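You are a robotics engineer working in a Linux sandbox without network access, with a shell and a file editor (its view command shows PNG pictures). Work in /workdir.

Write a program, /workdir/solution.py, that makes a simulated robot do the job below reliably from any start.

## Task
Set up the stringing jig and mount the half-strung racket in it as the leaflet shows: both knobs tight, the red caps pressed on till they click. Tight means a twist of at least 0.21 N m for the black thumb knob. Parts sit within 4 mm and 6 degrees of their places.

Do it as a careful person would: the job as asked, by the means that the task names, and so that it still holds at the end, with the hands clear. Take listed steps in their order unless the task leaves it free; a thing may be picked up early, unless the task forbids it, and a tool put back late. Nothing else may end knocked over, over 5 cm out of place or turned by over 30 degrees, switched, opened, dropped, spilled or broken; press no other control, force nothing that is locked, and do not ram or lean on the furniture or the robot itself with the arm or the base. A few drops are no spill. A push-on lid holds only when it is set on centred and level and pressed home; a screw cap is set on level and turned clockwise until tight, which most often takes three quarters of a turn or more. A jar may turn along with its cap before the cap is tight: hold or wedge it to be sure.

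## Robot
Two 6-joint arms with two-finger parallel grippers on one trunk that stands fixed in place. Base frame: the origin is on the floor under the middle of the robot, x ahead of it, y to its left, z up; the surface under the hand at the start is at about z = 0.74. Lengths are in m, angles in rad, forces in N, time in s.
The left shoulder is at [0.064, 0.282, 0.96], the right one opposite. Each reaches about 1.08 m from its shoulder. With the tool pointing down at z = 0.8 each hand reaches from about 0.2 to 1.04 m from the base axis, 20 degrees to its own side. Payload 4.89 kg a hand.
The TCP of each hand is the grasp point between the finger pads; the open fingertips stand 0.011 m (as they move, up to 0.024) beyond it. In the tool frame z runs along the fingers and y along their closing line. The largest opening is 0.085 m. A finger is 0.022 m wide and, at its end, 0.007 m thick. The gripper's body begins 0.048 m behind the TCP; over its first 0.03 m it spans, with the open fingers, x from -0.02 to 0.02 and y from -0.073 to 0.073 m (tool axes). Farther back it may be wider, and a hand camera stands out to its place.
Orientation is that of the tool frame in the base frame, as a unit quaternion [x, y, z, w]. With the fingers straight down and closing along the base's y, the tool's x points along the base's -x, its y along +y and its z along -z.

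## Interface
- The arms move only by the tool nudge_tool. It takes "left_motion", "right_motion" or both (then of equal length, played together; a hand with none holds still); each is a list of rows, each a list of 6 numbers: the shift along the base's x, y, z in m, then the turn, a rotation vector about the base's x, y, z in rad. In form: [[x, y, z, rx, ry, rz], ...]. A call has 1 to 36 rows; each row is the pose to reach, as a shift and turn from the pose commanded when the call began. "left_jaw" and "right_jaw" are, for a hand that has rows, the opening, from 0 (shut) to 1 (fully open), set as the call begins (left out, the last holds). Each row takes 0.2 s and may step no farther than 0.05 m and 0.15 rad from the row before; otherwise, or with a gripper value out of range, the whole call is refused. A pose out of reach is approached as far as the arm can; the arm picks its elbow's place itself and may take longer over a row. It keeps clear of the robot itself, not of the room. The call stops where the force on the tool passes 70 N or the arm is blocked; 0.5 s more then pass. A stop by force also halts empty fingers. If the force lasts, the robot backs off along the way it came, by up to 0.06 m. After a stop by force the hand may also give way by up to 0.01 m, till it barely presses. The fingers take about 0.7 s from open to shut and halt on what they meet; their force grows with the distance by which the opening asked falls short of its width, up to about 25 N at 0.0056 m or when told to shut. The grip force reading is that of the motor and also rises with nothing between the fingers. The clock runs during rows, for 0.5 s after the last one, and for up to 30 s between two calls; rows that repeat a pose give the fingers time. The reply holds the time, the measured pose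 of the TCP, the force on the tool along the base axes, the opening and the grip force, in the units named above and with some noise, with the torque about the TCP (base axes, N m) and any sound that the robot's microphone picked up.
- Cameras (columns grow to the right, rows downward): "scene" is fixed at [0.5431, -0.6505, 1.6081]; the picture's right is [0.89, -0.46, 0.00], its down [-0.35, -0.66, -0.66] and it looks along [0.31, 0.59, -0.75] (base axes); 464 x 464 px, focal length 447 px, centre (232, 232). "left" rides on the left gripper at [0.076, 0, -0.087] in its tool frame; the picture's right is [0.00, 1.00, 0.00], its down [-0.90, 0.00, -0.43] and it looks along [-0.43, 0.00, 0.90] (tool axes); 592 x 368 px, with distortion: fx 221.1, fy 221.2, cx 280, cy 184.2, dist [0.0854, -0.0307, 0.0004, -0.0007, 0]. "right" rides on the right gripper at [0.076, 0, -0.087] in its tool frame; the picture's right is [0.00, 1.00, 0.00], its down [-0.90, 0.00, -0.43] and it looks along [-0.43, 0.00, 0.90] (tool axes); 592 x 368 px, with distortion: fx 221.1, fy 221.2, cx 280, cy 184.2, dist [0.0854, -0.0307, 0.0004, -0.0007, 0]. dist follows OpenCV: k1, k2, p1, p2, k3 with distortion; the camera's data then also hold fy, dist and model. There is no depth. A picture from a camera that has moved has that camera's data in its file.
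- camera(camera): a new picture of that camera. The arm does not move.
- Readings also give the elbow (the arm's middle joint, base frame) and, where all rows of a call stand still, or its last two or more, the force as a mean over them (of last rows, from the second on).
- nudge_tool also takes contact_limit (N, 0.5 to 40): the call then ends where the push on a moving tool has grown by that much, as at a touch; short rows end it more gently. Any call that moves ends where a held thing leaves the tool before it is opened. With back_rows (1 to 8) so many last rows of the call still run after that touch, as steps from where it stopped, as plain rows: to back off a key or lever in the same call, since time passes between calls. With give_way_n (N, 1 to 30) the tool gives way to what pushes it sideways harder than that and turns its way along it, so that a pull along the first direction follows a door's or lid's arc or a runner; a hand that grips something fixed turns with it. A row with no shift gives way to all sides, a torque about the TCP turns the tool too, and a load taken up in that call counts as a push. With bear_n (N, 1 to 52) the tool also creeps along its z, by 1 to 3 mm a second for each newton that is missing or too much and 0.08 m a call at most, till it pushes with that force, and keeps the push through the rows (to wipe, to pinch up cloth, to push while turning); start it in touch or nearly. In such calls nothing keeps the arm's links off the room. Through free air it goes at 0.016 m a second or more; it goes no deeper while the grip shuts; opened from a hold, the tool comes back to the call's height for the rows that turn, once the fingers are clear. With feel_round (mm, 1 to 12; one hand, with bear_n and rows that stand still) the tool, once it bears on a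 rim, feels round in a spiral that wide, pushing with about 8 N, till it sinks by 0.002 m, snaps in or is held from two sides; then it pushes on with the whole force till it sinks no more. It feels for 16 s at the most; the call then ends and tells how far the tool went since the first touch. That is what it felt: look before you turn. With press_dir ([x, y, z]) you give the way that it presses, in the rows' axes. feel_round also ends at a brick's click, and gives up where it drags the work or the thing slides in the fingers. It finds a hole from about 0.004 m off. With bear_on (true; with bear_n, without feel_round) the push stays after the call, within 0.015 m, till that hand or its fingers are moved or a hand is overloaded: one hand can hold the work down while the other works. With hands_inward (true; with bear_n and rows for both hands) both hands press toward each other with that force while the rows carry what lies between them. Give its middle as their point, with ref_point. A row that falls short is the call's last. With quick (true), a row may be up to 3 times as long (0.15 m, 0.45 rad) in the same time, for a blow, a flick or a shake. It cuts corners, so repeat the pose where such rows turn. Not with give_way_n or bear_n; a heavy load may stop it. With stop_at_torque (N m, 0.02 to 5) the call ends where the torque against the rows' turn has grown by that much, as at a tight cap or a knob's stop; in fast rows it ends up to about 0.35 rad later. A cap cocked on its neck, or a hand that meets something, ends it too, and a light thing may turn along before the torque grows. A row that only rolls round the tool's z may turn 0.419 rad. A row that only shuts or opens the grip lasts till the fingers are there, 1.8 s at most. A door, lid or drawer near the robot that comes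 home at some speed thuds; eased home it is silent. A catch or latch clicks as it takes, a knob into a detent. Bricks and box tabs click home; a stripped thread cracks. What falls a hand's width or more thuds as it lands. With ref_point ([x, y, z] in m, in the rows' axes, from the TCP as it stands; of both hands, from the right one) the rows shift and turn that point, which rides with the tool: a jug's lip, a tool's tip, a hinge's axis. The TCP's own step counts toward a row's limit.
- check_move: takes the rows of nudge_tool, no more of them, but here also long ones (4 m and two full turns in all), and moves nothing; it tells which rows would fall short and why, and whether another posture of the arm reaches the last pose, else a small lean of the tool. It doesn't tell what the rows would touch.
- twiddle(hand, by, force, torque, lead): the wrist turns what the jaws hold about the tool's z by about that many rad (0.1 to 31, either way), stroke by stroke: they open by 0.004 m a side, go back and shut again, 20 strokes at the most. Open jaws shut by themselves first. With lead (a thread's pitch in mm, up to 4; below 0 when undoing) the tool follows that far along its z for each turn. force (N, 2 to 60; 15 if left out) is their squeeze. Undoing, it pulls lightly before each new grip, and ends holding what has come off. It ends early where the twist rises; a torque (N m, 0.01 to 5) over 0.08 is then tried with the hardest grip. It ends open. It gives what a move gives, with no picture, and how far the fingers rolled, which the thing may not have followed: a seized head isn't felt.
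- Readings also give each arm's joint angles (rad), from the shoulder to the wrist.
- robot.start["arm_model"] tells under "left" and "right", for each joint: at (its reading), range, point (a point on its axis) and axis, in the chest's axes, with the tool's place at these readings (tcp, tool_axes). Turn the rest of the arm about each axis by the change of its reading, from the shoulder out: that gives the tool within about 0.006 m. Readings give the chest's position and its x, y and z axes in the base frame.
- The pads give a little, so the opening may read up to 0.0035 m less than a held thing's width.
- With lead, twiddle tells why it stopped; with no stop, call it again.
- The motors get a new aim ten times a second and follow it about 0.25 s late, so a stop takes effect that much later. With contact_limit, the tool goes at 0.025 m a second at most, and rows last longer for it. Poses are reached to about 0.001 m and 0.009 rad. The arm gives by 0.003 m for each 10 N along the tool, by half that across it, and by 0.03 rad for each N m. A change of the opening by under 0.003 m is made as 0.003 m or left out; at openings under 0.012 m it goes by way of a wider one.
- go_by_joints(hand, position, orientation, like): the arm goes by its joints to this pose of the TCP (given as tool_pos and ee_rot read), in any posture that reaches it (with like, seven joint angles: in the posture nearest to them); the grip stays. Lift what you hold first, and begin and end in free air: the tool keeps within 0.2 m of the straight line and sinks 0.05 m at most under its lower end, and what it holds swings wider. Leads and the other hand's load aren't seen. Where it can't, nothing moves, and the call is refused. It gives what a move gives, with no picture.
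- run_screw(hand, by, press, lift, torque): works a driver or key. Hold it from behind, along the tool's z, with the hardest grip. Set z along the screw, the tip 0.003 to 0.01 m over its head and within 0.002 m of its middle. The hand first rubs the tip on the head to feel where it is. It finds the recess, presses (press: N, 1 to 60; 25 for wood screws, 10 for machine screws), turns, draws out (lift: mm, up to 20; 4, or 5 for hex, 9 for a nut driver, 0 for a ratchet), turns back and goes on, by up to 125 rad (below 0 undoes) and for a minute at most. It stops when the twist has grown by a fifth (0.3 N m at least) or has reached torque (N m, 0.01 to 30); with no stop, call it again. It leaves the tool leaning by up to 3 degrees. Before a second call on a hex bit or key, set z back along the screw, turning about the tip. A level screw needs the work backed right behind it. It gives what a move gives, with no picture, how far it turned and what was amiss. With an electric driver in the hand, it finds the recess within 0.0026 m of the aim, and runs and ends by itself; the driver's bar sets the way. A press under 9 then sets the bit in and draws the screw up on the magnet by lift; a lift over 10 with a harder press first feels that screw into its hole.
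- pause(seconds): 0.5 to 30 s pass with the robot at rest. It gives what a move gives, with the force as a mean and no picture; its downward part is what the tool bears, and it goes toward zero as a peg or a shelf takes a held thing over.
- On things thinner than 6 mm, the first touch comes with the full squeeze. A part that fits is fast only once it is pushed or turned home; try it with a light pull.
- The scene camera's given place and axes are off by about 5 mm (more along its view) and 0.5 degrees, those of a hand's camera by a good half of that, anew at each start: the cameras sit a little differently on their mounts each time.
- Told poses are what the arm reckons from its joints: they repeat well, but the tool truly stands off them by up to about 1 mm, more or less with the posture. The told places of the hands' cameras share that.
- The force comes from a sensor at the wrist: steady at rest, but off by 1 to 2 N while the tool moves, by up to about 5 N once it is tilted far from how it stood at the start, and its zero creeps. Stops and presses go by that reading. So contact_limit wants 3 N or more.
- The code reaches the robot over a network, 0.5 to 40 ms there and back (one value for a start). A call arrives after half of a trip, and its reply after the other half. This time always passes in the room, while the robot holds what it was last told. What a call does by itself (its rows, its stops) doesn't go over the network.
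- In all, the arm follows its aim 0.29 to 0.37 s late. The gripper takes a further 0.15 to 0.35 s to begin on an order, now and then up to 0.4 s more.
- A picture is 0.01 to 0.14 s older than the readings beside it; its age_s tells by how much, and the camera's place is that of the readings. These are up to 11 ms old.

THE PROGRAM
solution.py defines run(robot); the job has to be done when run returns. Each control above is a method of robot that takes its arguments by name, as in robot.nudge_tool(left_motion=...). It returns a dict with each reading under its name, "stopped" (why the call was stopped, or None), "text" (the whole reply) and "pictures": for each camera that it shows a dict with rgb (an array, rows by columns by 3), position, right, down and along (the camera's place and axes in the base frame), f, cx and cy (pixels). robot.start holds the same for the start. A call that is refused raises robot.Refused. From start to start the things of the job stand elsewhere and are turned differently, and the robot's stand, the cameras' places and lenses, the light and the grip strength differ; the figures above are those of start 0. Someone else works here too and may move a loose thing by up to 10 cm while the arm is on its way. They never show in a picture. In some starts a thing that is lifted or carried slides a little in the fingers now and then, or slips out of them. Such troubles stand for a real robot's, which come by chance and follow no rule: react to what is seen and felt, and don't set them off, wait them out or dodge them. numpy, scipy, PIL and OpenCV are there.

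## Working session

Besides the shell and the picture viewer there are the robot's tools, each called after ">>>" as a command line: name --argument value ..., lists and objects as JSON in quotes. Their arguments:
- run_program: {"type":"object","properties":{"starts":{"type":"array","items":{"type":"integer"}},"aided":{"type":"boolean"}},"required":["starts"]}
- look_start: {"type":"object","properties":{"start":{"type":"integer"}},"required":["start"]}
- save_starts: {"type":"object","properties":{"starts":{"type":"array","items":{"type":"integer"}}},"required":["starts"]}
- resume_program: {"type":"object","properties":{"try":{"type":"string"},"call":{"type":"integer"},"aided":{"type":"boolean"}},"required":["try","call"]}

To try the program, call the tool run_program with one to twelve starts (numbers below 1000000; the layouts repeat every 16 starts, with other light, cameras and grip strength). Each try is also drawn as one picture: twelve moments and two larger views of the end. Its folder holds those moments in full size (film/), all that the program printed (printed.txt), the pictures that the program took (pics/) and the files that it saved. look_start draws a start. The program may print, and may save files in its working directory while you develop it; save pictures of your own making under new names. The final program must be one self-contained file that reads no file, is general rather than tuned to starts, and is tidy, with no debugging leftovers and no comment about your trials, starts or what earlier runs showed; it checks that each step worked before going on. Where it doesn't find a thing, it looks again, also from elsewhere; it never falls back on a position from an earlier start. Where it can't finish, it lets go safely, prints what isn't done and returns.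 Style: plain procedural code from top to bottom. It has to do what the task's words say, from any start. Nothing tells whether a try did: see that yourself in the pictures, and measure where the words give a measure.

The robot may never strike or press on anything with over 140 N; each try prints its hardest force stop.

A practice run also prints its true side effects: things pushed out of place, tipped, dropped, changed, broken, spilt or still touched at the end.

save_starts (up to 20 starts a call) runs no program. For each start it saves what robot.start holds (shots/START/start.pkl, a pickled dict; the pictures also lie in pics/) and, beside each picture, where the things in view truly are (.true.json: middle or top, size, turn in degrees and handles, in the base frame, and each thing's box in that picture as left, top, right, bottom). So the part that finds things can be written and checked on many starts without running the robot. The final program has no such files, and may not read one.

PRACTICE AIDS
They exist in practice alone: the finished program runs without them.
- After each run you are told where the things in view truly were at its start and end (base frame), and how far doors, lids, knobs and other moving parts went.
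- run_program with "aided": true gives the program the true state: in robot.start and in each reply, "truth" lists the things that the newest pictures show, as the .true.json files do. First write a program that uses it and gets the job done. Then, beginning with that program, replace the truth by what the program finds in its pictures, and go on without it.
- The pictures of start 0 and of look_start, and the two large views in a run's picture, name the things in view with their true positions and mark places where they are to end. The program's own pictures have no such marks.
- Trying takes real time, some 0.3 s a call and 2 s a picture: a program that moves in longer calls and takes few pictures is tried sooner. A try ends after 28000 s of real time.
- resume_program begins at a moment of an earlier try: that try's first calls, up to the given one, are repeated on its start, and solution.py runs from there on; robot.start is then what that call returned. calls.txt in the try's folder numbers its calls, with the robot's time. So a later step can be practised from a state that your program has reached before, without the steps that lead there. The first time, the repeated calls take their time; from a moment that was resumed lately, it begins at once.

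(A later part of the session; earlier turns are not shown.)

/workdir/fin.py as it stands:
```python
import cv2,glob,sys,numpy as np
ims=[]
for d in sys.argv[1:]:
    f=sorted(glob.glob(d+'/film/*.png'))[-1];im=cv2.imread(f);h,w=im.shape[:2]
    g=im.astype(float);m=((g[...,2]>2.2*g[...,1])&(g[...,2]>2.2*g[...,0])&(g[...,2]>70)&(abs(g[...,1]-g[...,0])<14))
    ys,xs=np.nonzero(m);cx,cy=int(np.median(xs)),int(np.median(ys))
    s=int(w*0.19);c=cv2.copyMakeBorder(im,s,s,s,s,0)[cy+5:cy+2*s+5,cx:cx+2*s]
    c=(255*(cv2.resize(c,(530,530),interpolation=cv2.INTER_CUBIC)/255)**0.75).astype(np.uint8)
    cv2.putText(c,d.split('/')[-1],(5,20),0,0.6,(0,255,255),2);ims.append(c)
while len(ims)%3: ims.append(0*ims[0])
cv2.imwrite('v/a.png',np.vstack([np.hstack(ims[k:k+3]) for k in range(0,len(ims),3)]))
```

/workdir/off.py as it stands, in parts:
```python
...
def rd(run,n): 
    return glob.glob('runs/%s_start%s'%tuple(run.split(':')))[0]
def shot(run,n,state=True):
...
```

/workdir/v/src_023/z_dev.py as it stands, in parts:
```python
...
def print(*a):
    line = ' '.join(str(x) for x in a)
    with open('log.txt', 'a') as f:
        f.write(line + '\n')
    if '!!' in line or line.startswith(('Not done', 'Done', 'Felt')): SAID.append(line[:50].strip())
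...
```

View /workdir/v/a.png

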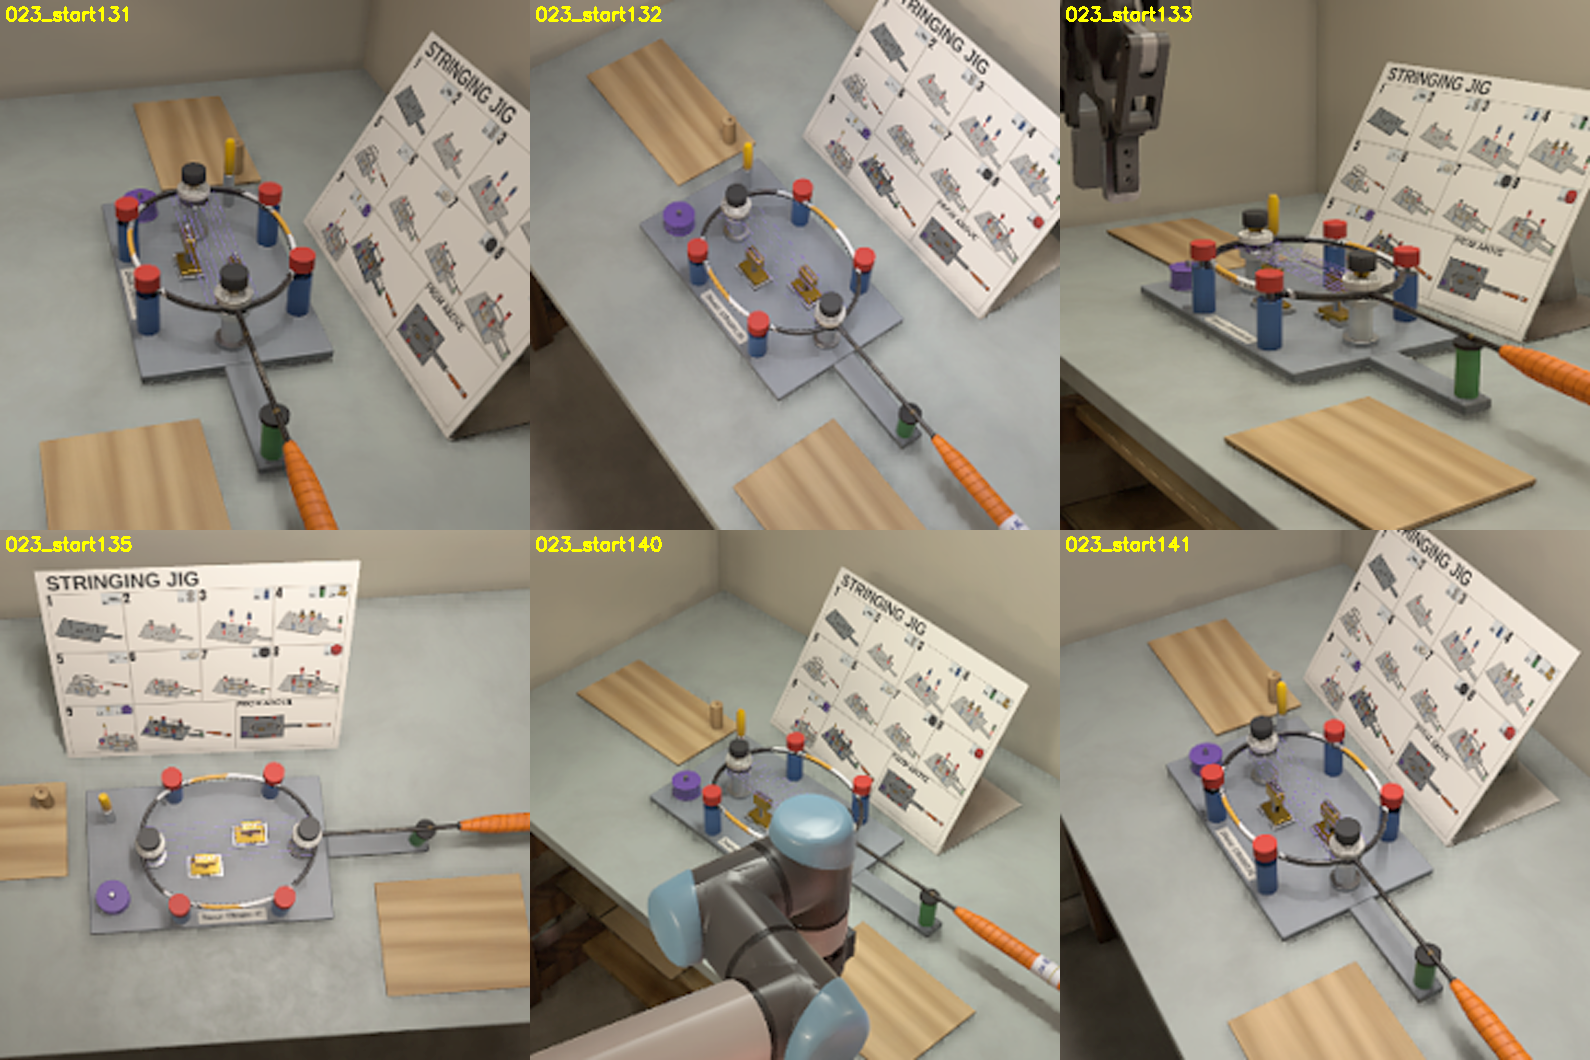

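```bash
cd /workdir && ls runs/023_start140/pics | tail -6; cat > pat.py <<'E'
import sys,re
for d in sys.argv[1:]:
    L=[l.split() for l in open(d+'/calls.txt')]
    s=''.join({'camera':'c','nudge_tool':'n','twiddle':'T'}.get(l[3],'?') for l in L)
    print(d,len(s),'look-rounds at',[(m.start()+1,m.group().count('c')) for m in re.finditer(r'(nc){4,}',s)],'twiddles',[m.start()+1 for m in re.finditer('T+',s)])
    print('  ',s)
E
python pat.py runs/023_start*; python - <<'E'
import glob,cv2,numpy as np
f=sorted(glob.glob('/workdir/runs/023_start140/pics/*.png'))[-2:]
cv2.imwrite('/workdir/v/a.png',np.hstack([cv2.resize(cv2.imread(x),None,fx=1.6,fy=1.6,interpolation=cv2.INTER_CUBIC) for x in f]));print(f)
E
```

```text
566_left.json
566_left.png
568_left.json
568_left.png
570_left.json
570_left.png
runs/023_start131 471 look-rounds at [(4, 9), (23, 11), (205, 4), (226, 6)] twiddles [303, 340]
   ccnncncncncncncncncncnncncncncncncncncncncncnnnncncnnnnncnnncncnnnncncnnnnncnncncnnnncncnnnnncnnncncnnnncncnnnnnncncncnnnncncnnnnncncncnnnncncnnnnnncncncnnnncncnnnnncnncncnnnncncnnnnnncnnncncncnnnncncnnnnncncncncnnnncncnnnnnnncncncncncncnnnncncnnnnnncnncncnnnncncnnnnnncncncnnnncncnnnncnncncnnnncncnnnnTTTnncnncncnnnncncnnnncncncnnnncncnnnTTTnncncncnnnncncnnnnnnncnnncncncnnnncncnnnnnnncnnncncnnnncncnnnnnnncnncncncnnnnncncnnnnnncnncncnnnncncnnnnncnncncnnnncncnnnnncncncn
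runs/023_start132 521 look-rounds at [(4, 9), (23, 11), (257, 7), (283, 4), (292, 7), (428, 6), (507, 7)] twiddles [351, 372]
   ccnncncncncncncncncncnncncncncncncncncncncncnnnncncnnnnnnncnnncncnnnncncnnnnnncnncncnnnncncnnnnncncncnnnncncnnnnnncnncncnnnnncncnnnnnncncncnnnncncnnnncncncnnnncncnnnncncncnnnncncnnnnncncncnnnncncnnnnncnncncnnnncncnnnnncncncnnnncncnnnnncnncncncnnnncncnnnnnnncncncncncncncnnnncncnnnnnncncncncnncncncncncncncnnnncncnnnnnncncncnnnncncnnnncnncncnnnncncnnnTTTnncnncncnnnncncnnnTTTnncncncnnnncncnnnnnnncnncncnnnncncnnnnnnncnncncnnnnnnncncncncncncnnnncncnnnnnnncnncncnnnncncnnnnnncnncncnnnncncnnnnncncncnnnncncnnnnncncncncncncncn
runs/023_start133 473 look-rounds at [(4, 9), (23, 11), (223, 6), (329, 6), (459, 7)] twiddles [297, 318]
   ccnncncncncncncncncncnncncncncncncncncncncncnnnncncnnnnnncnncncnnnncncnnnnncnncncnnnncncnnnnncncncnnnncncnnnnnncnncncnnnncncnnnnncnncncnnnncncnnnnncncncnnnncncnnnnncnncncnnnncncnnnnnnncncncnnnncncnnnnncnncncncnnnncncnnnnnnncncncncncncnnnnncncnnnnncncncnnnncncnnnnncncncnnnncncnnnncnncncnnnncncnnnTTTnncnncncnnnncncnnnTTTnncncncnncncncncncncnnnncncnnnnnnncnncncnnnncncnnnnnnncnncnnncncncnnnncncnnnnnnncnnncncncnnnnncncnnnnnnncnncncnnnncncnnnnncncncnnnncncnnnnncncncncncncncn
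runs/023_start135 494 look-rounds at [(4, 9), (23, 11), (201, 4), (222, 6), (486, 4)] twiddles [301, 356]
   ccnncncncncncncncncncnncncncncncncncncncncncnnnncncnnnnncnncncnnnncncnnnnncnncncnnnncncnnnnncnncncnnnncncnnnnnncncncnnnncncnnnnncncncnnnncncnnnnncncncnnnncncnnnnnncnncncncnnnncncnnnnncnncncnnnncncnnnnncncncncnnnncncnnnnnnncncncncncncnnnnncncnnnnnncnncncnnnncncnnnnnnnncncncnnnncncnnnncnncncnnnncncnnnTTTnncnncncnnnnncncnnnncncncnnnnncncnnnncncncnnnncncnnnTTTnncncncnnnncncnnnnnnncnnncncnnnncncnnnnnnncnnncncnnnncncnnnnnnncnncncncnnnncncnnnnnnncnncncnnnncncnnnnncncncnnnncncnnnnnncncncnncncncncn
runs/023_start140 521 look-rounds at [(4, 9), (23, 11), (52, 4), (244, 6), (269, 6), (507, 7)] twiddles [327, 382]
   ccnncncncncncncncncncnncncncncncncncncncncncnnnnnnnncncncncnncncncnnnncncnnnnncnncncnnnncncnnnnnncnncncnnnncncnnnnncncncnnnncncnnnnncnncncnnnncncnnnnnncncncnnnncncnnnnncnncncnnnncncnnnnncnncncnnnncncnnnnncncncnnnncncnnnnncnncncncnnnncncnnnnnnnncncncncncncnnnnncncnnnnnncncncncncncnnnncncnnnnncncncnnnnncncnnnncnncncnnnncncnnnnTTTnncnncncnnnnncncnnnncncncnnnnncncnnnncncncnnnncncnnnTTTnncncncnnnncncnnnnnnncnncncnnnncncnnnnnnncnncncnnnncncnnnnnnncnnncncncnnnnncncnnnnnnnncnnncncnnnncncnnnnncnncncnnnncncnnnnncncncncncncncn
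runs/023_start141 442 look-rounds at [(4, 9), (23, 9), (224, 6), (248, 4)] twiddles [284, 320]
   ccnncncncncncncncncncnncncncncncncncncncnncncncnnnncncnnnnnncncncnnnncncnnnnnncnncncnnnncncnnnnncncncnnnncncnnnnncnnncncnnnncncnnnnncncncnnnncncnnnnncncncnnnncncnnnnncnnncncnnnncncnnnnncncncnnnncncnnnnncnncncncnnnncncnnnnnnncncncncncncnnnncncnnnnnncncncncnnnncncnnnnnncncncnnnncncnnnTTTnncncncnnnncncnnnncncncnnnncncnnnTTTnncncncnnnncncnnnnnnncnncncnnnncncnnnnnnncnncncnnnncncnnnnnncnncncnnnncncnnnnnncnncncnnnncncnnnnncncncnnnncncnnnnncncncn
['/workdir/runs/023_start140/pics/568_left.png', '/workdir/runs/023_start140/pics/570_left.png']
```

View /workdir/v/a.png

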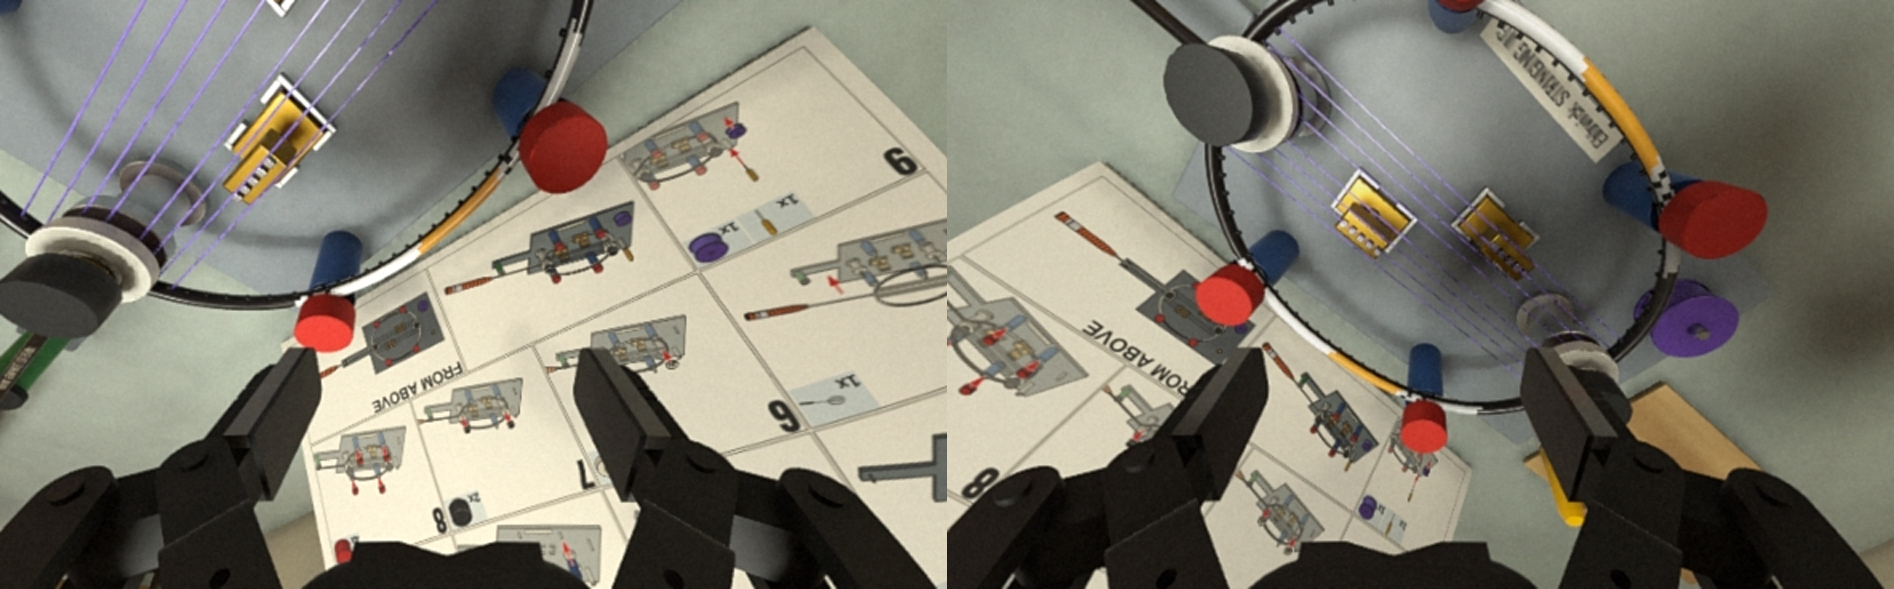

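```bash
cd /workdir && ls runs/023_start132/pics/*.png | wc -l; ls runs/023_start132/pics/*.png | xargs -n1 basename | tr '\n' ' ' | cut -c1-900; echo; cat runs/023_start132/pics/$(ls runs/023_start132/pics | grep json | tail -1) | head -c 600; echo; grep -c camera runs/023_start132/calls.txt
```

```text
163
000_left.png 000_right.png 000_scene.png 001_left.png 002_right.png 006_right.png 009_right.png 011_right.png 014_right.png 016_right.png 018_right.png 021_right.png 023_right.png 025_right.png 029_left.png 032_left.png 034_left.png 037_left.png 039_left.png 042_left.png 044_left.png 047_left.png 049_left.png 052_left.png 054_left.png 061_left.png 063_left.png 073_left.png 078_right.png 080_right.png 086_right.png 089_right.png 097_right.png 101_left.png 103_left.png 109_left.png 111_left.png 118_left.png 121_left.png 123_left.png 129_left.png 131_left.png 139_left.png 143_right.png 145_right.png 152_right.png 154_right.png 162_right.png 164_right.png 166_right.png 172_right.png 174_right.png 179_right.png 182_right.png 184_right.png 189_right.png 191_right.png 197_right.png 199_right.png 201_right.png 207_right.png 209_right.png 215_right.png 217_right.png 219_right.png 225_right.png 22

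{"position": [0.8033, 0.0371, 1.0014], "right": [-0.6393, 0.7638, -0.0889], "down": [0.6466, 0.5967, 0.4751], "along": [0.4159, 0.2463, -0.8754], "f": 221.1, "cx": 280.0, "cy": 184.2, "fy": 221.2, "dist": [0.0854, -0.0307, 0.0004, -0.0007, 0], "model": "radial", "age_s": 0.024}
160
```

```bash
cd /workdir && cat > vc.py <<'E'
import sys,glob,cv2,numpy as np
def pics(run):
    d='runs/%s_start%s'%tuple(run.split(':'))
    calls=[int(l.split()[0]) for l in open(d+'/calls.txt') if 'camera' in l]
    return dict(zip(calls,sorted(glob.glob(d+'/pics/*.png'))[3:]))
ims=[]
for a in sys.argv[1:]:
    run,rng=a.split('@');lo,hi=map(int,rng.split('-'))
    for n,f in pics(run).items():
        if lo<=n<=hi:
            im=cv2.resize(cv2.imread(f),None,fx=0.66,fy=0.66,interpolation=cv2.INTER_AREA);cv2.putText(im,'%s #%d'%(run,n),(3,14),0,0.5,(0,255,255));ims.append(im)
cols=5;h,w=ims[0].shape[:2];M=np.zeros((h*((len(ims)+cols-1)//cols),w*cols,3),np.uint8)
for k,i in enumerate(ims):M[k//cols*h:k//cols*h+h,k%cols*w:k%cols*w+w]=i
cv2.imwrite('v/a.png',M)
E
python vc.py 023:132@268-305 023:132@418-433 023:133@324-338 023:140@262-274 023:140@52-58
```

```text
(no output)
```

View /workdir/v/a.png

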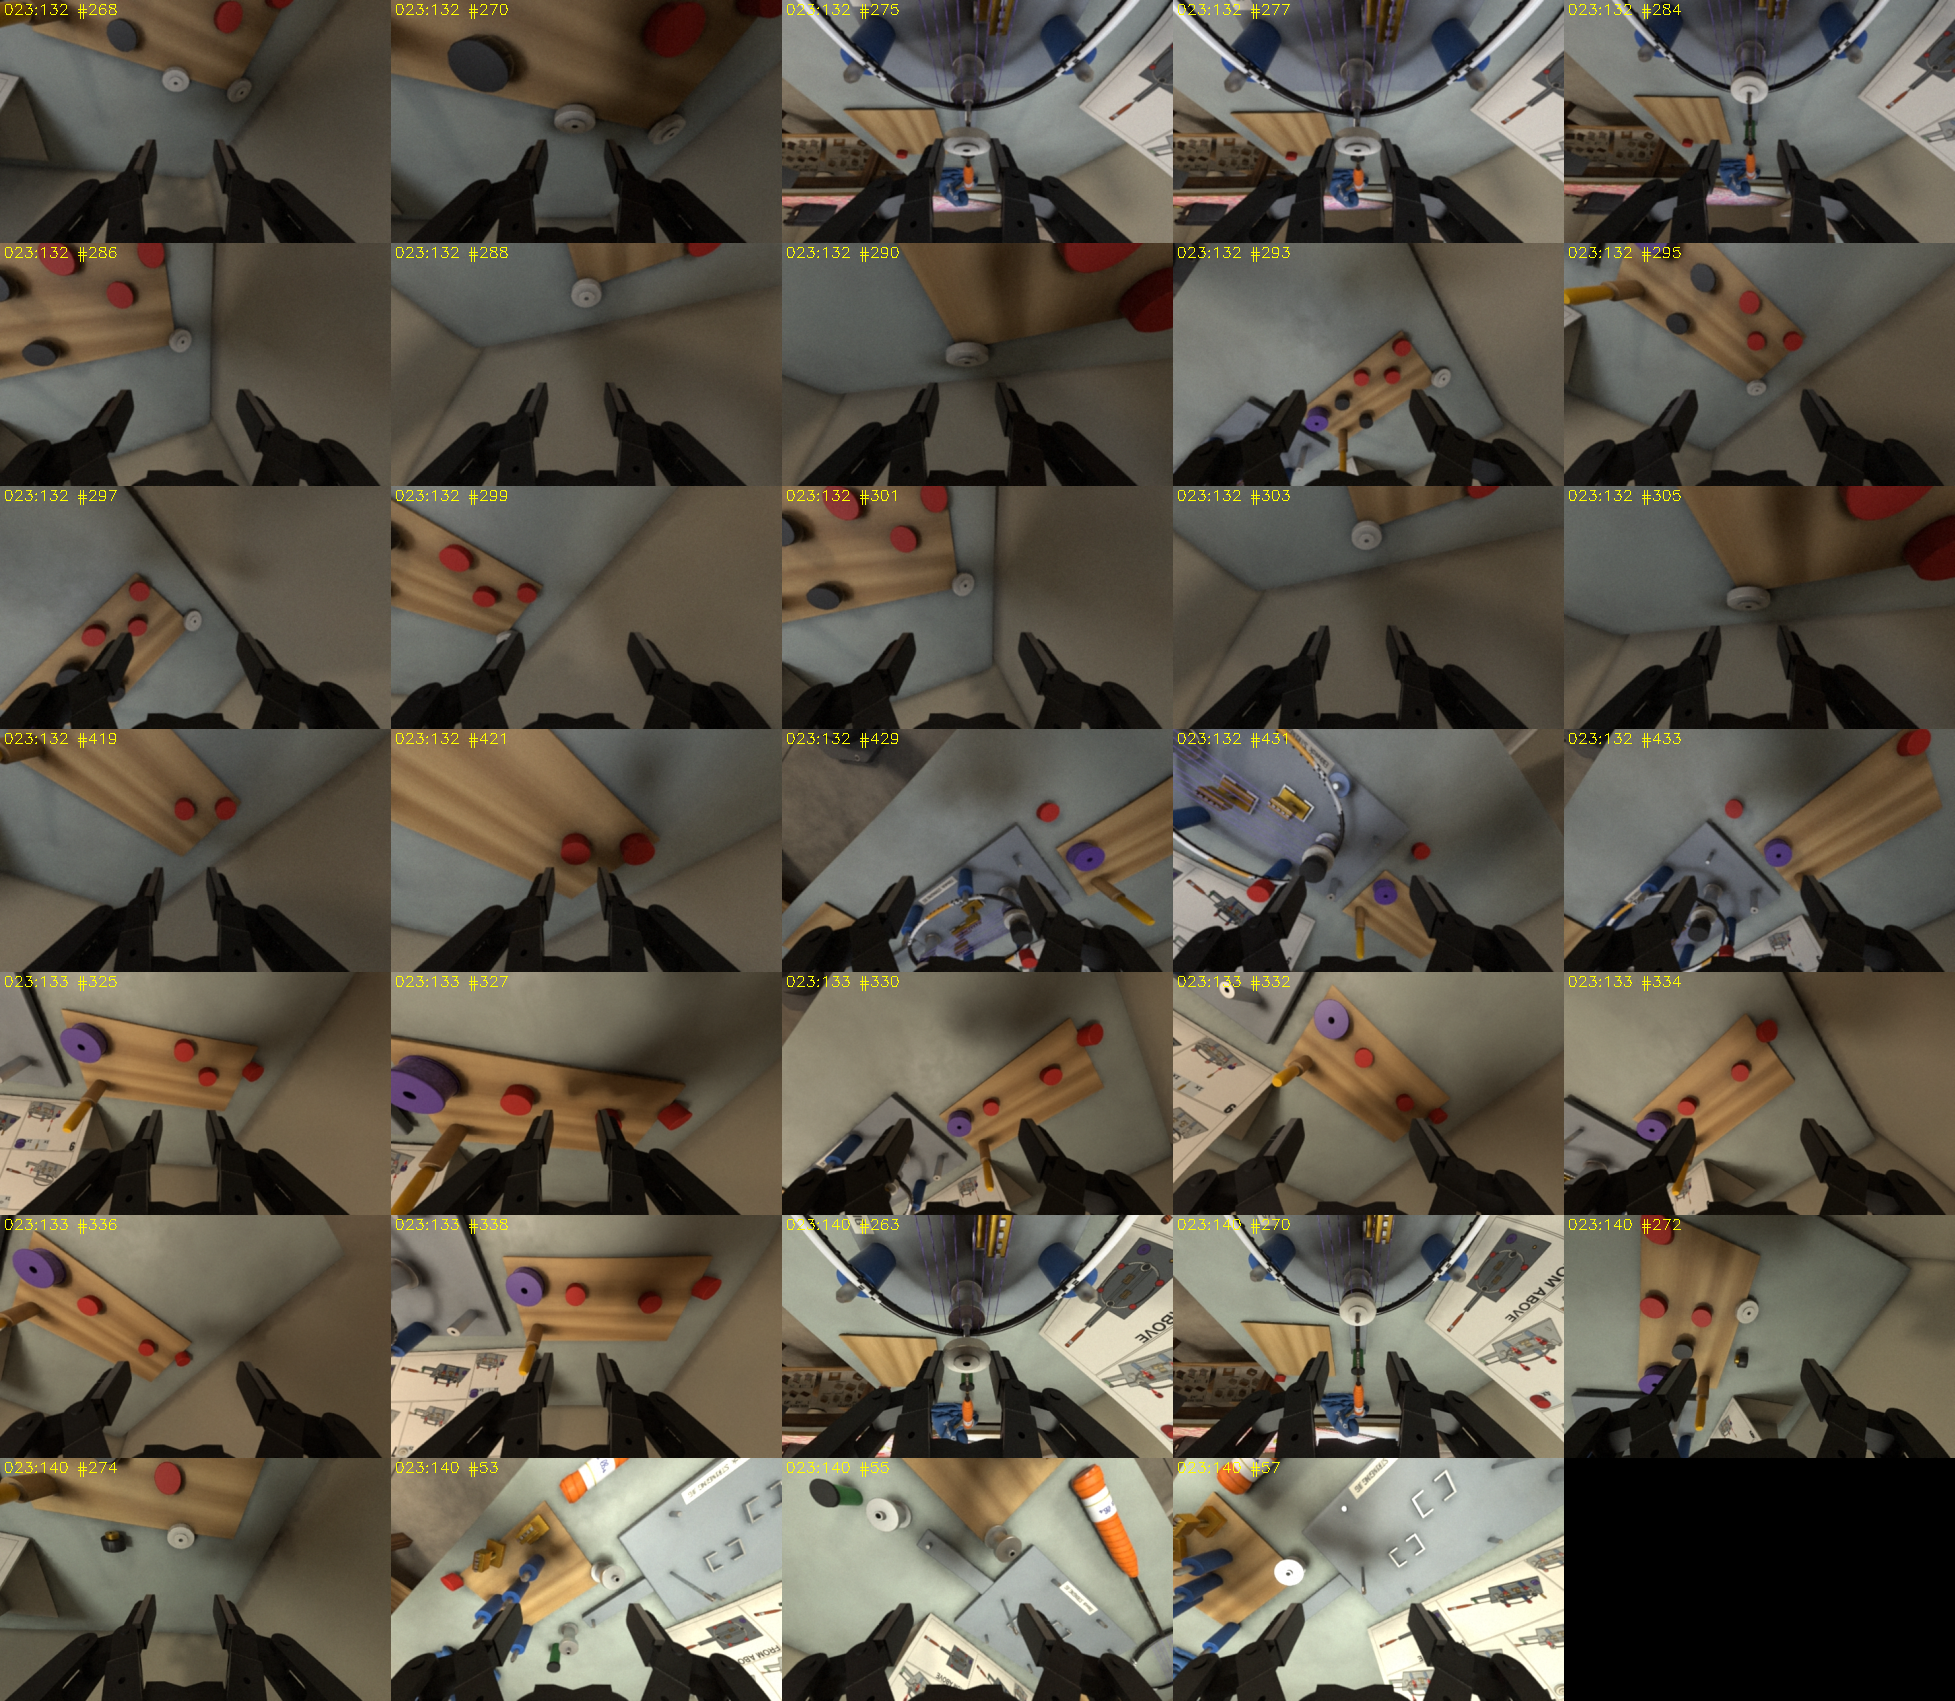

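>>> run_program --starts '[4816,70001,25350,911611,333330,500008]'

```text
start 4816: the program ran to its end; ended at 1510 s after 523 calls; force stops 0; side effects: none; picture: runs/024_start4816/film.png
truly, at the start (base frame, m): stringing jig base middle [0.858, -0.011, 0.793], turned -90.0 degrees; silver end post middle [0.768, -0.215, 0.78], turned -90.0 degrees; white clamp disc middle [0.971, 0.523, 0.754], turned -144.0 degrees; silver end post middle [0.843, -0.327, 0.759], turned -85.0 degrees; white clamp disc middle [0.958, 0.453, 0.754], turned -90.0 degrees; blue side post middle [0.708, -0.206, 0.787], turned -90.0 degrees; blue side post middle [0.708, -0.262, 0.787], turned -90.0 degrees; blue side post middle [0.708, -0.318, 0.787], turned -90.0 degrees; blue side post middle [0.842, -0.4, 0.754], turned 86.0 degrees; brass string clamp middle [0.651, -0.22, 0.777], turned -90.0 degrees; brass string clamp middle [0.723, -0.396, 0.777], turned 59.0 degrees; green shaft rest middle [0.88, -0.354, 0.768], turned 9.0 degrees; purple string spool middle [0.885, 0.324, 0.761], turned -90.0 degrees; yellow setting awl middle [0.955, 0.305, 0.801], turned -90.0 degrees; half-strung racket middle [0.685, 0.19, 0.751], turned -7.0 degrees; black thumb knob middle [0.93, 0.384, 0.76], turned 47.0 degrees
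truly, at the end (base frame, m): stringing jig base middle [0.858, -0.011, 0.793], turned -90.0 degrees; silver end post middle [0.858, 0.146, 0.788], turned -55.0 degrees; white clamp disc middle [0.859, 0.147, 0.827], turned -113.0 degrees; silver end post middle [0.858, -0.075, 0.788], turned -35.0 degrees; white clamp disc middle [0.858, -0.075, 0.827], turned 150.0 degrees; blue side post middle [0.951, 0.111, 0.795], turned -69.0 degrees; blue side post middle [0.949, -0.035, 0.795], turned -10.0 degrees; blue side post middle [0.766, 0.111, 0.795], turned -60.0 degrees; blue side post middle [0.767, -0.035, 0.795], turned 75.0 degrees; brass string clamp middle [0.836, 0.071, 0.785], turned -90.0 degrees; brass string clamp middle [0.88, 0.0, 0.785], turned 90.0 degrees; green shaft rest middle [0.858, -0.249, 0.784], turned 38.0 degrees; purple string spool middle [0.797, 0.207, 0.769], turned -130.0 degrees; yellow setting awl middle [0.92, 0.208, 0.809], turned -100.0 degrees; half-strung racket middle [0.858, -0.172, 0.816], turned 0.0 degrees; black thumb knob middle [0.858, -0.075, 0.845], turned 27.0 degrees
Done: every part is in its place.

start 70001: the program ran to its end; ended at 1353 s after 473 calls; force stops 0; side effects: none; picture: runs/024_start70001/film.png
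truly, at the start (base frame, m): stringing jig base middle [0.858, -0.011, 0.793], turned -90.0 degrees; silver end post middle [0.768, -0.215, 0.78], turned -90.0 degrees; white clamp disc middle [0.979, 0.547, 0.754], turned 57.0 degrees; silver end post middle [0.863, -0.362, 0.772], turned 157.0 degrees; white clamp disc middle [0.958, 0.453, 0.754], turned -90.0 degrees; blue side post middle [0.708, -0.206, 0.787], turned -90.0 degrees; blue side post middle [0.708, -0.262, 0.787], turned -90.0 degrees; blue side post middle [0.708, -0.318, 0.787], turned -90.0 degrees; blue side post middle [0.708, -0.374, 0.787], turned -90.0 degrees; brass string clamp middle [0.633, -0.224, 0.777], turned 70.0 degrees; brass string clamp middle [0.651, -0.3, 0.777], turned -90.0 degrees; green shaft rest middle [0.765, -0.351, 0.776], turned -177.0 degrees; purple string spool middle [0.996, 0.356, 0.759], turned 2.0 degrees; yellow setting awl middle [0.955, 0.305, 0.801], turned -90.0 degrees; half-strung racket middle [0.685, 0.19, 0.751], turned -7.0 degrees; black thumb knob middle [0.934, 0.372, 0.76], turned -18.0 degrees
truly, at the end (base frame, m): stringing jig base middle [0.858, -0.011, 0.793], turned -90.0 degrees; silver end post middle [0.858, 0.146, 0.788], turned -59.0 degrees; white clamp disc middle [0.858, 0.147, 0.827], turned 86.0 degrees; silver end post middle [0.858, -0.075, 0.788], turned 177.0 degrees; white clamp disc middle [0.858, -0.076, 0.827], turned 159.0 degrees; blue side post middle [0.95, 0.11, 0.795], turned -19.0 degrees; blue side post middle [0.766, 0.111, 0.795], turned -119.0 degrees; blue side post middle [0.767, -0.035, 0.795], turned -70.0 degrees; blue side post middle [0.949, -0.035, 0.795], turned -89.0 degrees; brass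 string clamp middle [0.836, 0.071, 0.785], turned 90.0 degrees; brass string clamp middle [0.88, 0.001, 0.785], turned -90.0 degrees; green shaft rest middle [0.858, -0.25, 0.784], turned -167.0 degrees; purple string spool middle [0.795, 0.208, 0.769], turned -28.0 degrees; yellow setting awl middle [0.92, 0.208, 0.809], turned -100.0 degrees; half-strung racket middle [0.857, -0.171, 0.816], turned 0.0 degrees; black thumb knob middle [0.858, -0.075, 0.845], turned -39.0 degrees
Done: every part is in its place.

start 25350: the program ran to its end; ended at 1370 s after 481 calls; force stops 0; side effects: none; picture: runs/024_start25350/film.png
truly, at the start (base frame, m): stringing jig base middle [0.858, -0.011, 0.793], turned -90.0 degrees; silver end post middle [0.866, -0.314, 0.772], turned -113.0 degrees; white clamp disc middle [0.968, 0.513, 0.754], turned 167.0 degrees; silver end post middle [0.763, -0.282, 0.78], turned -90.0 degrees; white clamp disc middle [0.999, 0.297, 0.751], turned -94.0 degrees; blue side post middle [0.703, -0.198, 0.787], turned -90.0 degrees; blue side post middle [0.703, -0.254, 0.787], turned -90.0 degrees; blue side post middle [0.703, -0.31, 0.787], turned -90.0 degrees; blue side post middle [0.787, -0.391, 0.787], turned 49.0 degrees; brass string clamp middle [0.633, -0.189, 0.777], turned -163.0 degrees; brass string clamp middle [0.63, -0.282, 0.777], turned 88.0 degrees; green shaft rest middle [0.824, -0.376, 0.753], turned -117.0 degrees; purple string spool middle [0.873, 0.305, 0.761], turned -90.0 degrees; yellow setting awl middle [0.955, 0.305, 0.801], turned -90.0 degrees; half-strung racket middle [0.685, 0.19, 0.751], turned -7.0 degrees; black thumb knob middle [0.953, 0.417, 0.76], turned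 164.0 degrees
truly, at the end (base frame, m): stringing jig base middle [0.858, -0.011, 0.793], turned -90.0 degrees; silver end post middle [0.858, -0.075, 0.788], turned -102.0 degrees; white clamp disc middle [0.858, -0.075, 0.827], turned 17.0 degrees; silver end post middle [0.858, 0.147, 0.788], turned -60.0 degrees; white clamp disc middle [0.858, 0.147, 0.827], turned -4.0 degrees; blue side post middle [0.951, 0.11, 0.795], turned -60.0 degrees; blue side post middle [0.767, -0.035, 0.795], turned -70.0 degrees; blue side post middle [0.766, 0.111, 0.795], turned -100.0 degrees; blue side post middle [0.949, -0.035, 0.795], turned 70.0 degrees; brass string clamp middle [0.836, 0.071, 0.785], turned -90.0 degrees; brass string clamp middle [0.879, 0.001, 0.785], turned 90.0 degrees; green shaft rest middle [0.858, -0.249, 0.784], turned -75.0 degrees; purple string spool middle [0.796, 0.208, 0.769], turned -130.0 degrees; yellow setting awl middle [0.919, 0.208, 0.809], turned -97.0 degrees; half-strung racket middle [0.858, -0.172, 0.816], turned 0.0 degrees; black thumb knob middle [0.858, 0.147, 0.845], turned 113.0 degrees
Done: every part is in its place.

start 911611: the program ran to its end; ended at 1356 s after 486 calls; force stops 0; side effects: none; picture: runs/024_start911611/film.png
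truly, at the start (base frame, m): stringing jig base middle [0.858, -0.011, 0.793], turned -90.0 degrees; silver end post middle [0.768, -0.215, 0.78], turned -90.0 degrees; white clamp disc middle [0.992, 0.55, 0.753], turned 163.0 degrees; silver end post middle [0.849, -0.309, 0.772], turned 2.0 degrees; white clamp disc middle [0.969, 0.435, 0.754], turned 152.0 degrees; blue side post middle [0.717, -0.192, 0.787], turned -102.0 degrees; blue side post middle [0.708, -0.262, 0.787], turned -90.0 degrees; blue side post middle [0.708, -0.318, 0.787], turned -90.0 degrees; blue side post middle [0.708, -0.374, 0.787], turned -90.0 degrees; brass string clamp middle [0.612, -0.201, 0.774], turned 25.0 degrees; brass string clamp middle [0.651, -0.3, 0.777], turned -90.0 degrees; green shaft rest middle [0.768, -0.365, 0.776], turned -90.0 degrees; purple string spool middle [0.89, 0.294, 0.761], turned 27.0 degrees; yellow setting awl middle [0.955, 0.305, 0.801], turned -90.0 degrees; half-strung racket middle [0.685, 0.19, 0.751], turned -7.0 degrees; black thumb knob middle [0.955, 0.377, 0.76], turned 180.0 degrees
truly, at the end (base frame, m): stringing jig base middle [0.858, -0.011, 0.793], turned -90.0 degrees; silver end post middle [0.858, 0.147, 0.788], turned -58.0 degrees; white clamp disc middle [0.858, 0.147, 0.827], turned 119.0 degrees; silver end post middle [0.858, -0.075, 0.788], turned 12.0 degrees; white clamp disc middle [0.857, -0.075, 0.827], turned 2.0 degrees; blue side post middle [0.95, 0.111, 0.795], turned -81.0 degrees; blue side post middle [0.766, 0.111, 0.795], turned -120.0 degrees; blue side post middle [0.767, -0.035, 0.795], turned -69.0 degrees; blue side post middle [0.949, -0.035, 0.795], turned -90.0 degrees; brass string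 clamp middle [0.88, 0.001, 0.785], turned 90.0 degrees; brass string clamp middle [0.836, 0.071, 0.785], turned -89.0 degrees; green shaft rest middle [0.858, -0.25, 0.784], turned -80.0 degrees; purple string spool middle [0.796, 0.208, 0.769], turned -3.0 degrees; yellow setting awl middle [0.919, 0.208, 0.809], turned -109.0 degrees; half-strung racket middle [0.858, -0.17, 0.816], turned 0.0 degrees; black thumb knob middle [0.858, 0.147, 0.845], turned 97.0 degrees
Done: every part is in its place.

start 333330: the program ran to its end; ended at 1378 s after 479 calls; force stops 0; side effects: none; picture: runs/024_start333330/film.png
truly, at the start (base frame, m): stringing jig base middle [0.858, -0.011, 0.793], turned -90.0 degrees; silver end post middle [0.768, -0.215, 0.78], turned -90.0 degrees; white clamp disc middle [0.958, 0.529, 0.754], turned -90.0 degrees; silver end post middle [0.861, -0.314, 0.772], turned 59.0 degrees; white clamp disc middle [0.958, 0.453, 0.754], turned -90.0 degrees; blue side post middle [0.708, -0.206, 0.787], turned -90.0 degrees; blue side post middle [0.708, -0.262, 0.787], turned -90.0 degrees; blue side post middle [0.708, -0.318, 0.787], turned -90.0 degrees; blue side post middle [0.711, -0.364, 0.787], turned 101.0 degrees; brass string clamp middle [0.651, -0.22, 0.777], turned -90.0 degrees; brass string clamp middle [0.651, -0.3, 0.777], turned -90.0 degrees; green shaft rest middle [0.768, -0.365, 0.776], turned -90.0 degrees; purple string spool middle [0.891, 0.315, 0.761], turned 96.0 degrees; yellow setting awl middle [0.955, 0.305, 0.801], turned -90.0 degrees; half-strung racket middle [0.685, 0.19, 0.751], turned -7.0 degrees; black thumb knob middle [0.955, 0.377, 0.76], turned 180.0 degrees
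truly, at the end (base frame, m): stringing jig base middle [0.858, -0.011, 0.793], turned -90.0 degrees; silver end post middle [0.858, 0.147, 0.788], turned -51.0 degrees; white clamp disc middle [0.858, 0.146, 0.827], turned -79.0 degrees; silver end post middle [0.858, -0.076, 0.788], turned 75.0 degrees; white clamp disc middle [0.857, -0.076, 0.827], turned 132.0 degrees; blue side post middle [0.95, 0.11, 0.795], turned -4.0 degrees; blue side post middle [0.949, -0.035, 0.795], turned 10.0 degrees; blue side post middle [0.765, 0.111, 0.795], turned -5.0 degrees; blue side post middle [0.767, -0.035, 0.796], turned 130.0 degrees; brass string clamp middle [0.836, 0.07, 0.785], turned -90.0 degrees; brass string clamp middle [0.88, 0.0, 0.785], turned -90.0 degrees; green shaft rest middle [0.858, -0.25, 0.784], turned -80.0 degrees; purple string spool middle [0.796, 0.208, 0.769], turned 56.0 degrees; yellow setting awl middle [0.92, 0.207, 0.809], turned -100.0 degrees; half-strung racket middle [0.858, -0.171, 0.816], turned 0.0 degrees; black thumb knob middle [0.858, 0.147, 0.845], turned 99.0 degrees
Done: every part is in its place.

start 500008: the program ran to its end; ended at 1334 s after 479 calls; force stops 0; side effects: none; picture: runs/024_start500008/film.png
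truly, at the start (base frame, m): stringing jig base middle [0.858, -0.011, 0.793], turned -90.0 degrees; silver end post middle [0.768, -0.215, 0.78], turned -90.0 degrees; white clamp disc middle [0.97, 0.536, 0.754], turned -87.0 degrees; silver end post middle [0.845, -0.331, 0.772], turned 33.0 degrees; white clamp disc middle [0.974, 0.46, 0.754], turned -87.0 degrees; blue side post middle [0.708, -0.206, 0.787], turned -90.0 degrees; blue side post middle [0.708, -0.262, 0.787], turned -90.0 degrees; blue side post middle [0.708, -0.318, 0.787], turned -90.0 degrees; blue side post middle [0.708, -0.374, 0.787], turned -90.0 degrees; brass string clamp middle [0.614, -0.208, 0.774], turned 170.0 degrees; brass string clamp middle [0.651, -0.3, 0.777], turned -90.0 degrees; green shaft rest middle [0.785, -0.362, 0.776], turned -84.0 degrees; purple string spool middle [0.895, 0.308, 0.761], turned -87.0 degrees; yellow setting awl middle [0.977, 0.312, 0.801], turned -87.0 degrees; half-strung racket middle [0.685, 0.19, 0.751], turned -7.0 degrees; black thumb knob middle [0.997, 0.396, 0.76], turned -70.0 degrees
truly, at the end (base frame, m): stringing jig base middle [0.858, -0.011, 0.793], turned -90.0 degrees; silver end post middle [0.858, 0.147, 0.788], turned -60.0 degrees; white clamp disc middle [0.858, 0.147, 0.827], turned -77.0 degrees; silver end post middle [0.858, -0.075, 0.788], turned 43.0 degrees; white clamp disc middle [0.858, -0.075, 0.827], turned 163.0 degrees; blue side post middle [0.951, 0.11, 0.795], turned -61.0 degrees; blue side post middle [0.766, 0.111, 0.795], turned -120.0 degrees; blue side post middle [0.767, -0.035, 0.795], turned -69.0 degrees; blue side post middle [0.949, -0.036, 0.795], turned -89.0 degrees; brass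 string clamp middle [0.88, 0.0, 0.785], turned -90.0 degrees; brass string clamp middle [0.836, 0.07, 0.785], turned -90.0 degrees; green shaft rest middle [0.858, -0.249, 0.784], turned -74.0 degrees; purple string spool middle [0.796, 0.208, 0.769], turned -117.0 degrees; yellow setting awl middle [0.921, 0.208, 0.809], turned -98.0 degrees; half-strung racket middle [0.859, -0.171, 0.816], turned 0.0 degrees; black thumb knob middle [0.858, 0.147, 0.845], turned -82.0 degrees
Done: every part is in its place.
```

```bash
cd /workdir && python fin.py runs/024_start*; python pat.py runs/024_start* | grep look; cmp solution.py runs/024_start4816/solution.py && cmp solution.py runs/023_start131/solution.py && echo same file
```

```text
runs/024_start25350 481 look-rounds at [(4, 9), (23, 9), (221, 6), (266, 5), (473, 4)] twiddles [320, 341]
runs/024_start333330 479 look-rounds at [(4, 9), (23, 11), (203, 4), (224, 6), (454, 8), (471, 4)] twiddles [301, 322]
runs/024_start4816 523 look-rounds at [(4, 9), (23, 11), (251, 4), (272, 6), (515, 4)] twiddles [351, 372]
runs/024_start500008 479 look-rounds at [(4, 9), (23, 11), (164, 4), (227, 6), (471, 4)] twiddles [303, 340]
runs/024_start70001 473 look-rounds at [(4, 9), (23, 11), (200, 4), (221, 6), (396, 6), (439, 4), (465, 4)] twiddles [297, 318]
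runs/024_start911611 486 look-rounds at [(4, 9), (23, 11), (223, 6), (248, 4), (337, 6), (478, 4)] twiddles [300, 321]
same file
```

View /workdir/v/a.png

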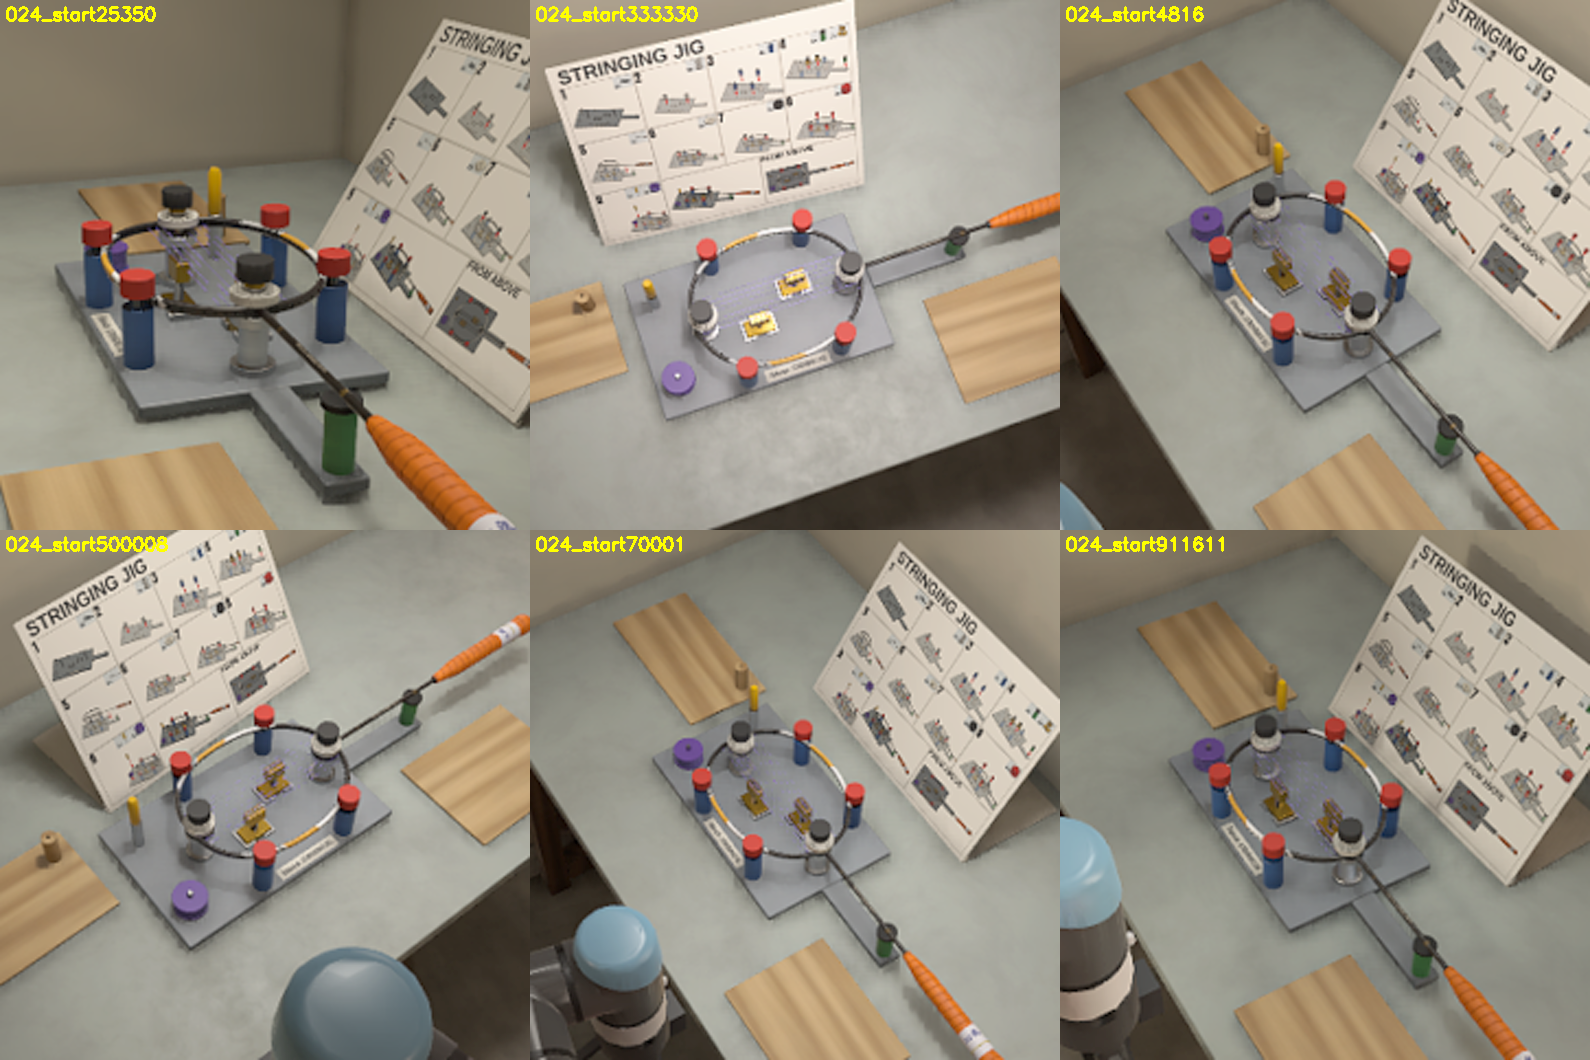

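```bash
cd /workdir && python vc.py 024:25350@255-276 024:333330@442-468 024:70001@386-408 024:911611@326-348
```

```text
(no output)
```

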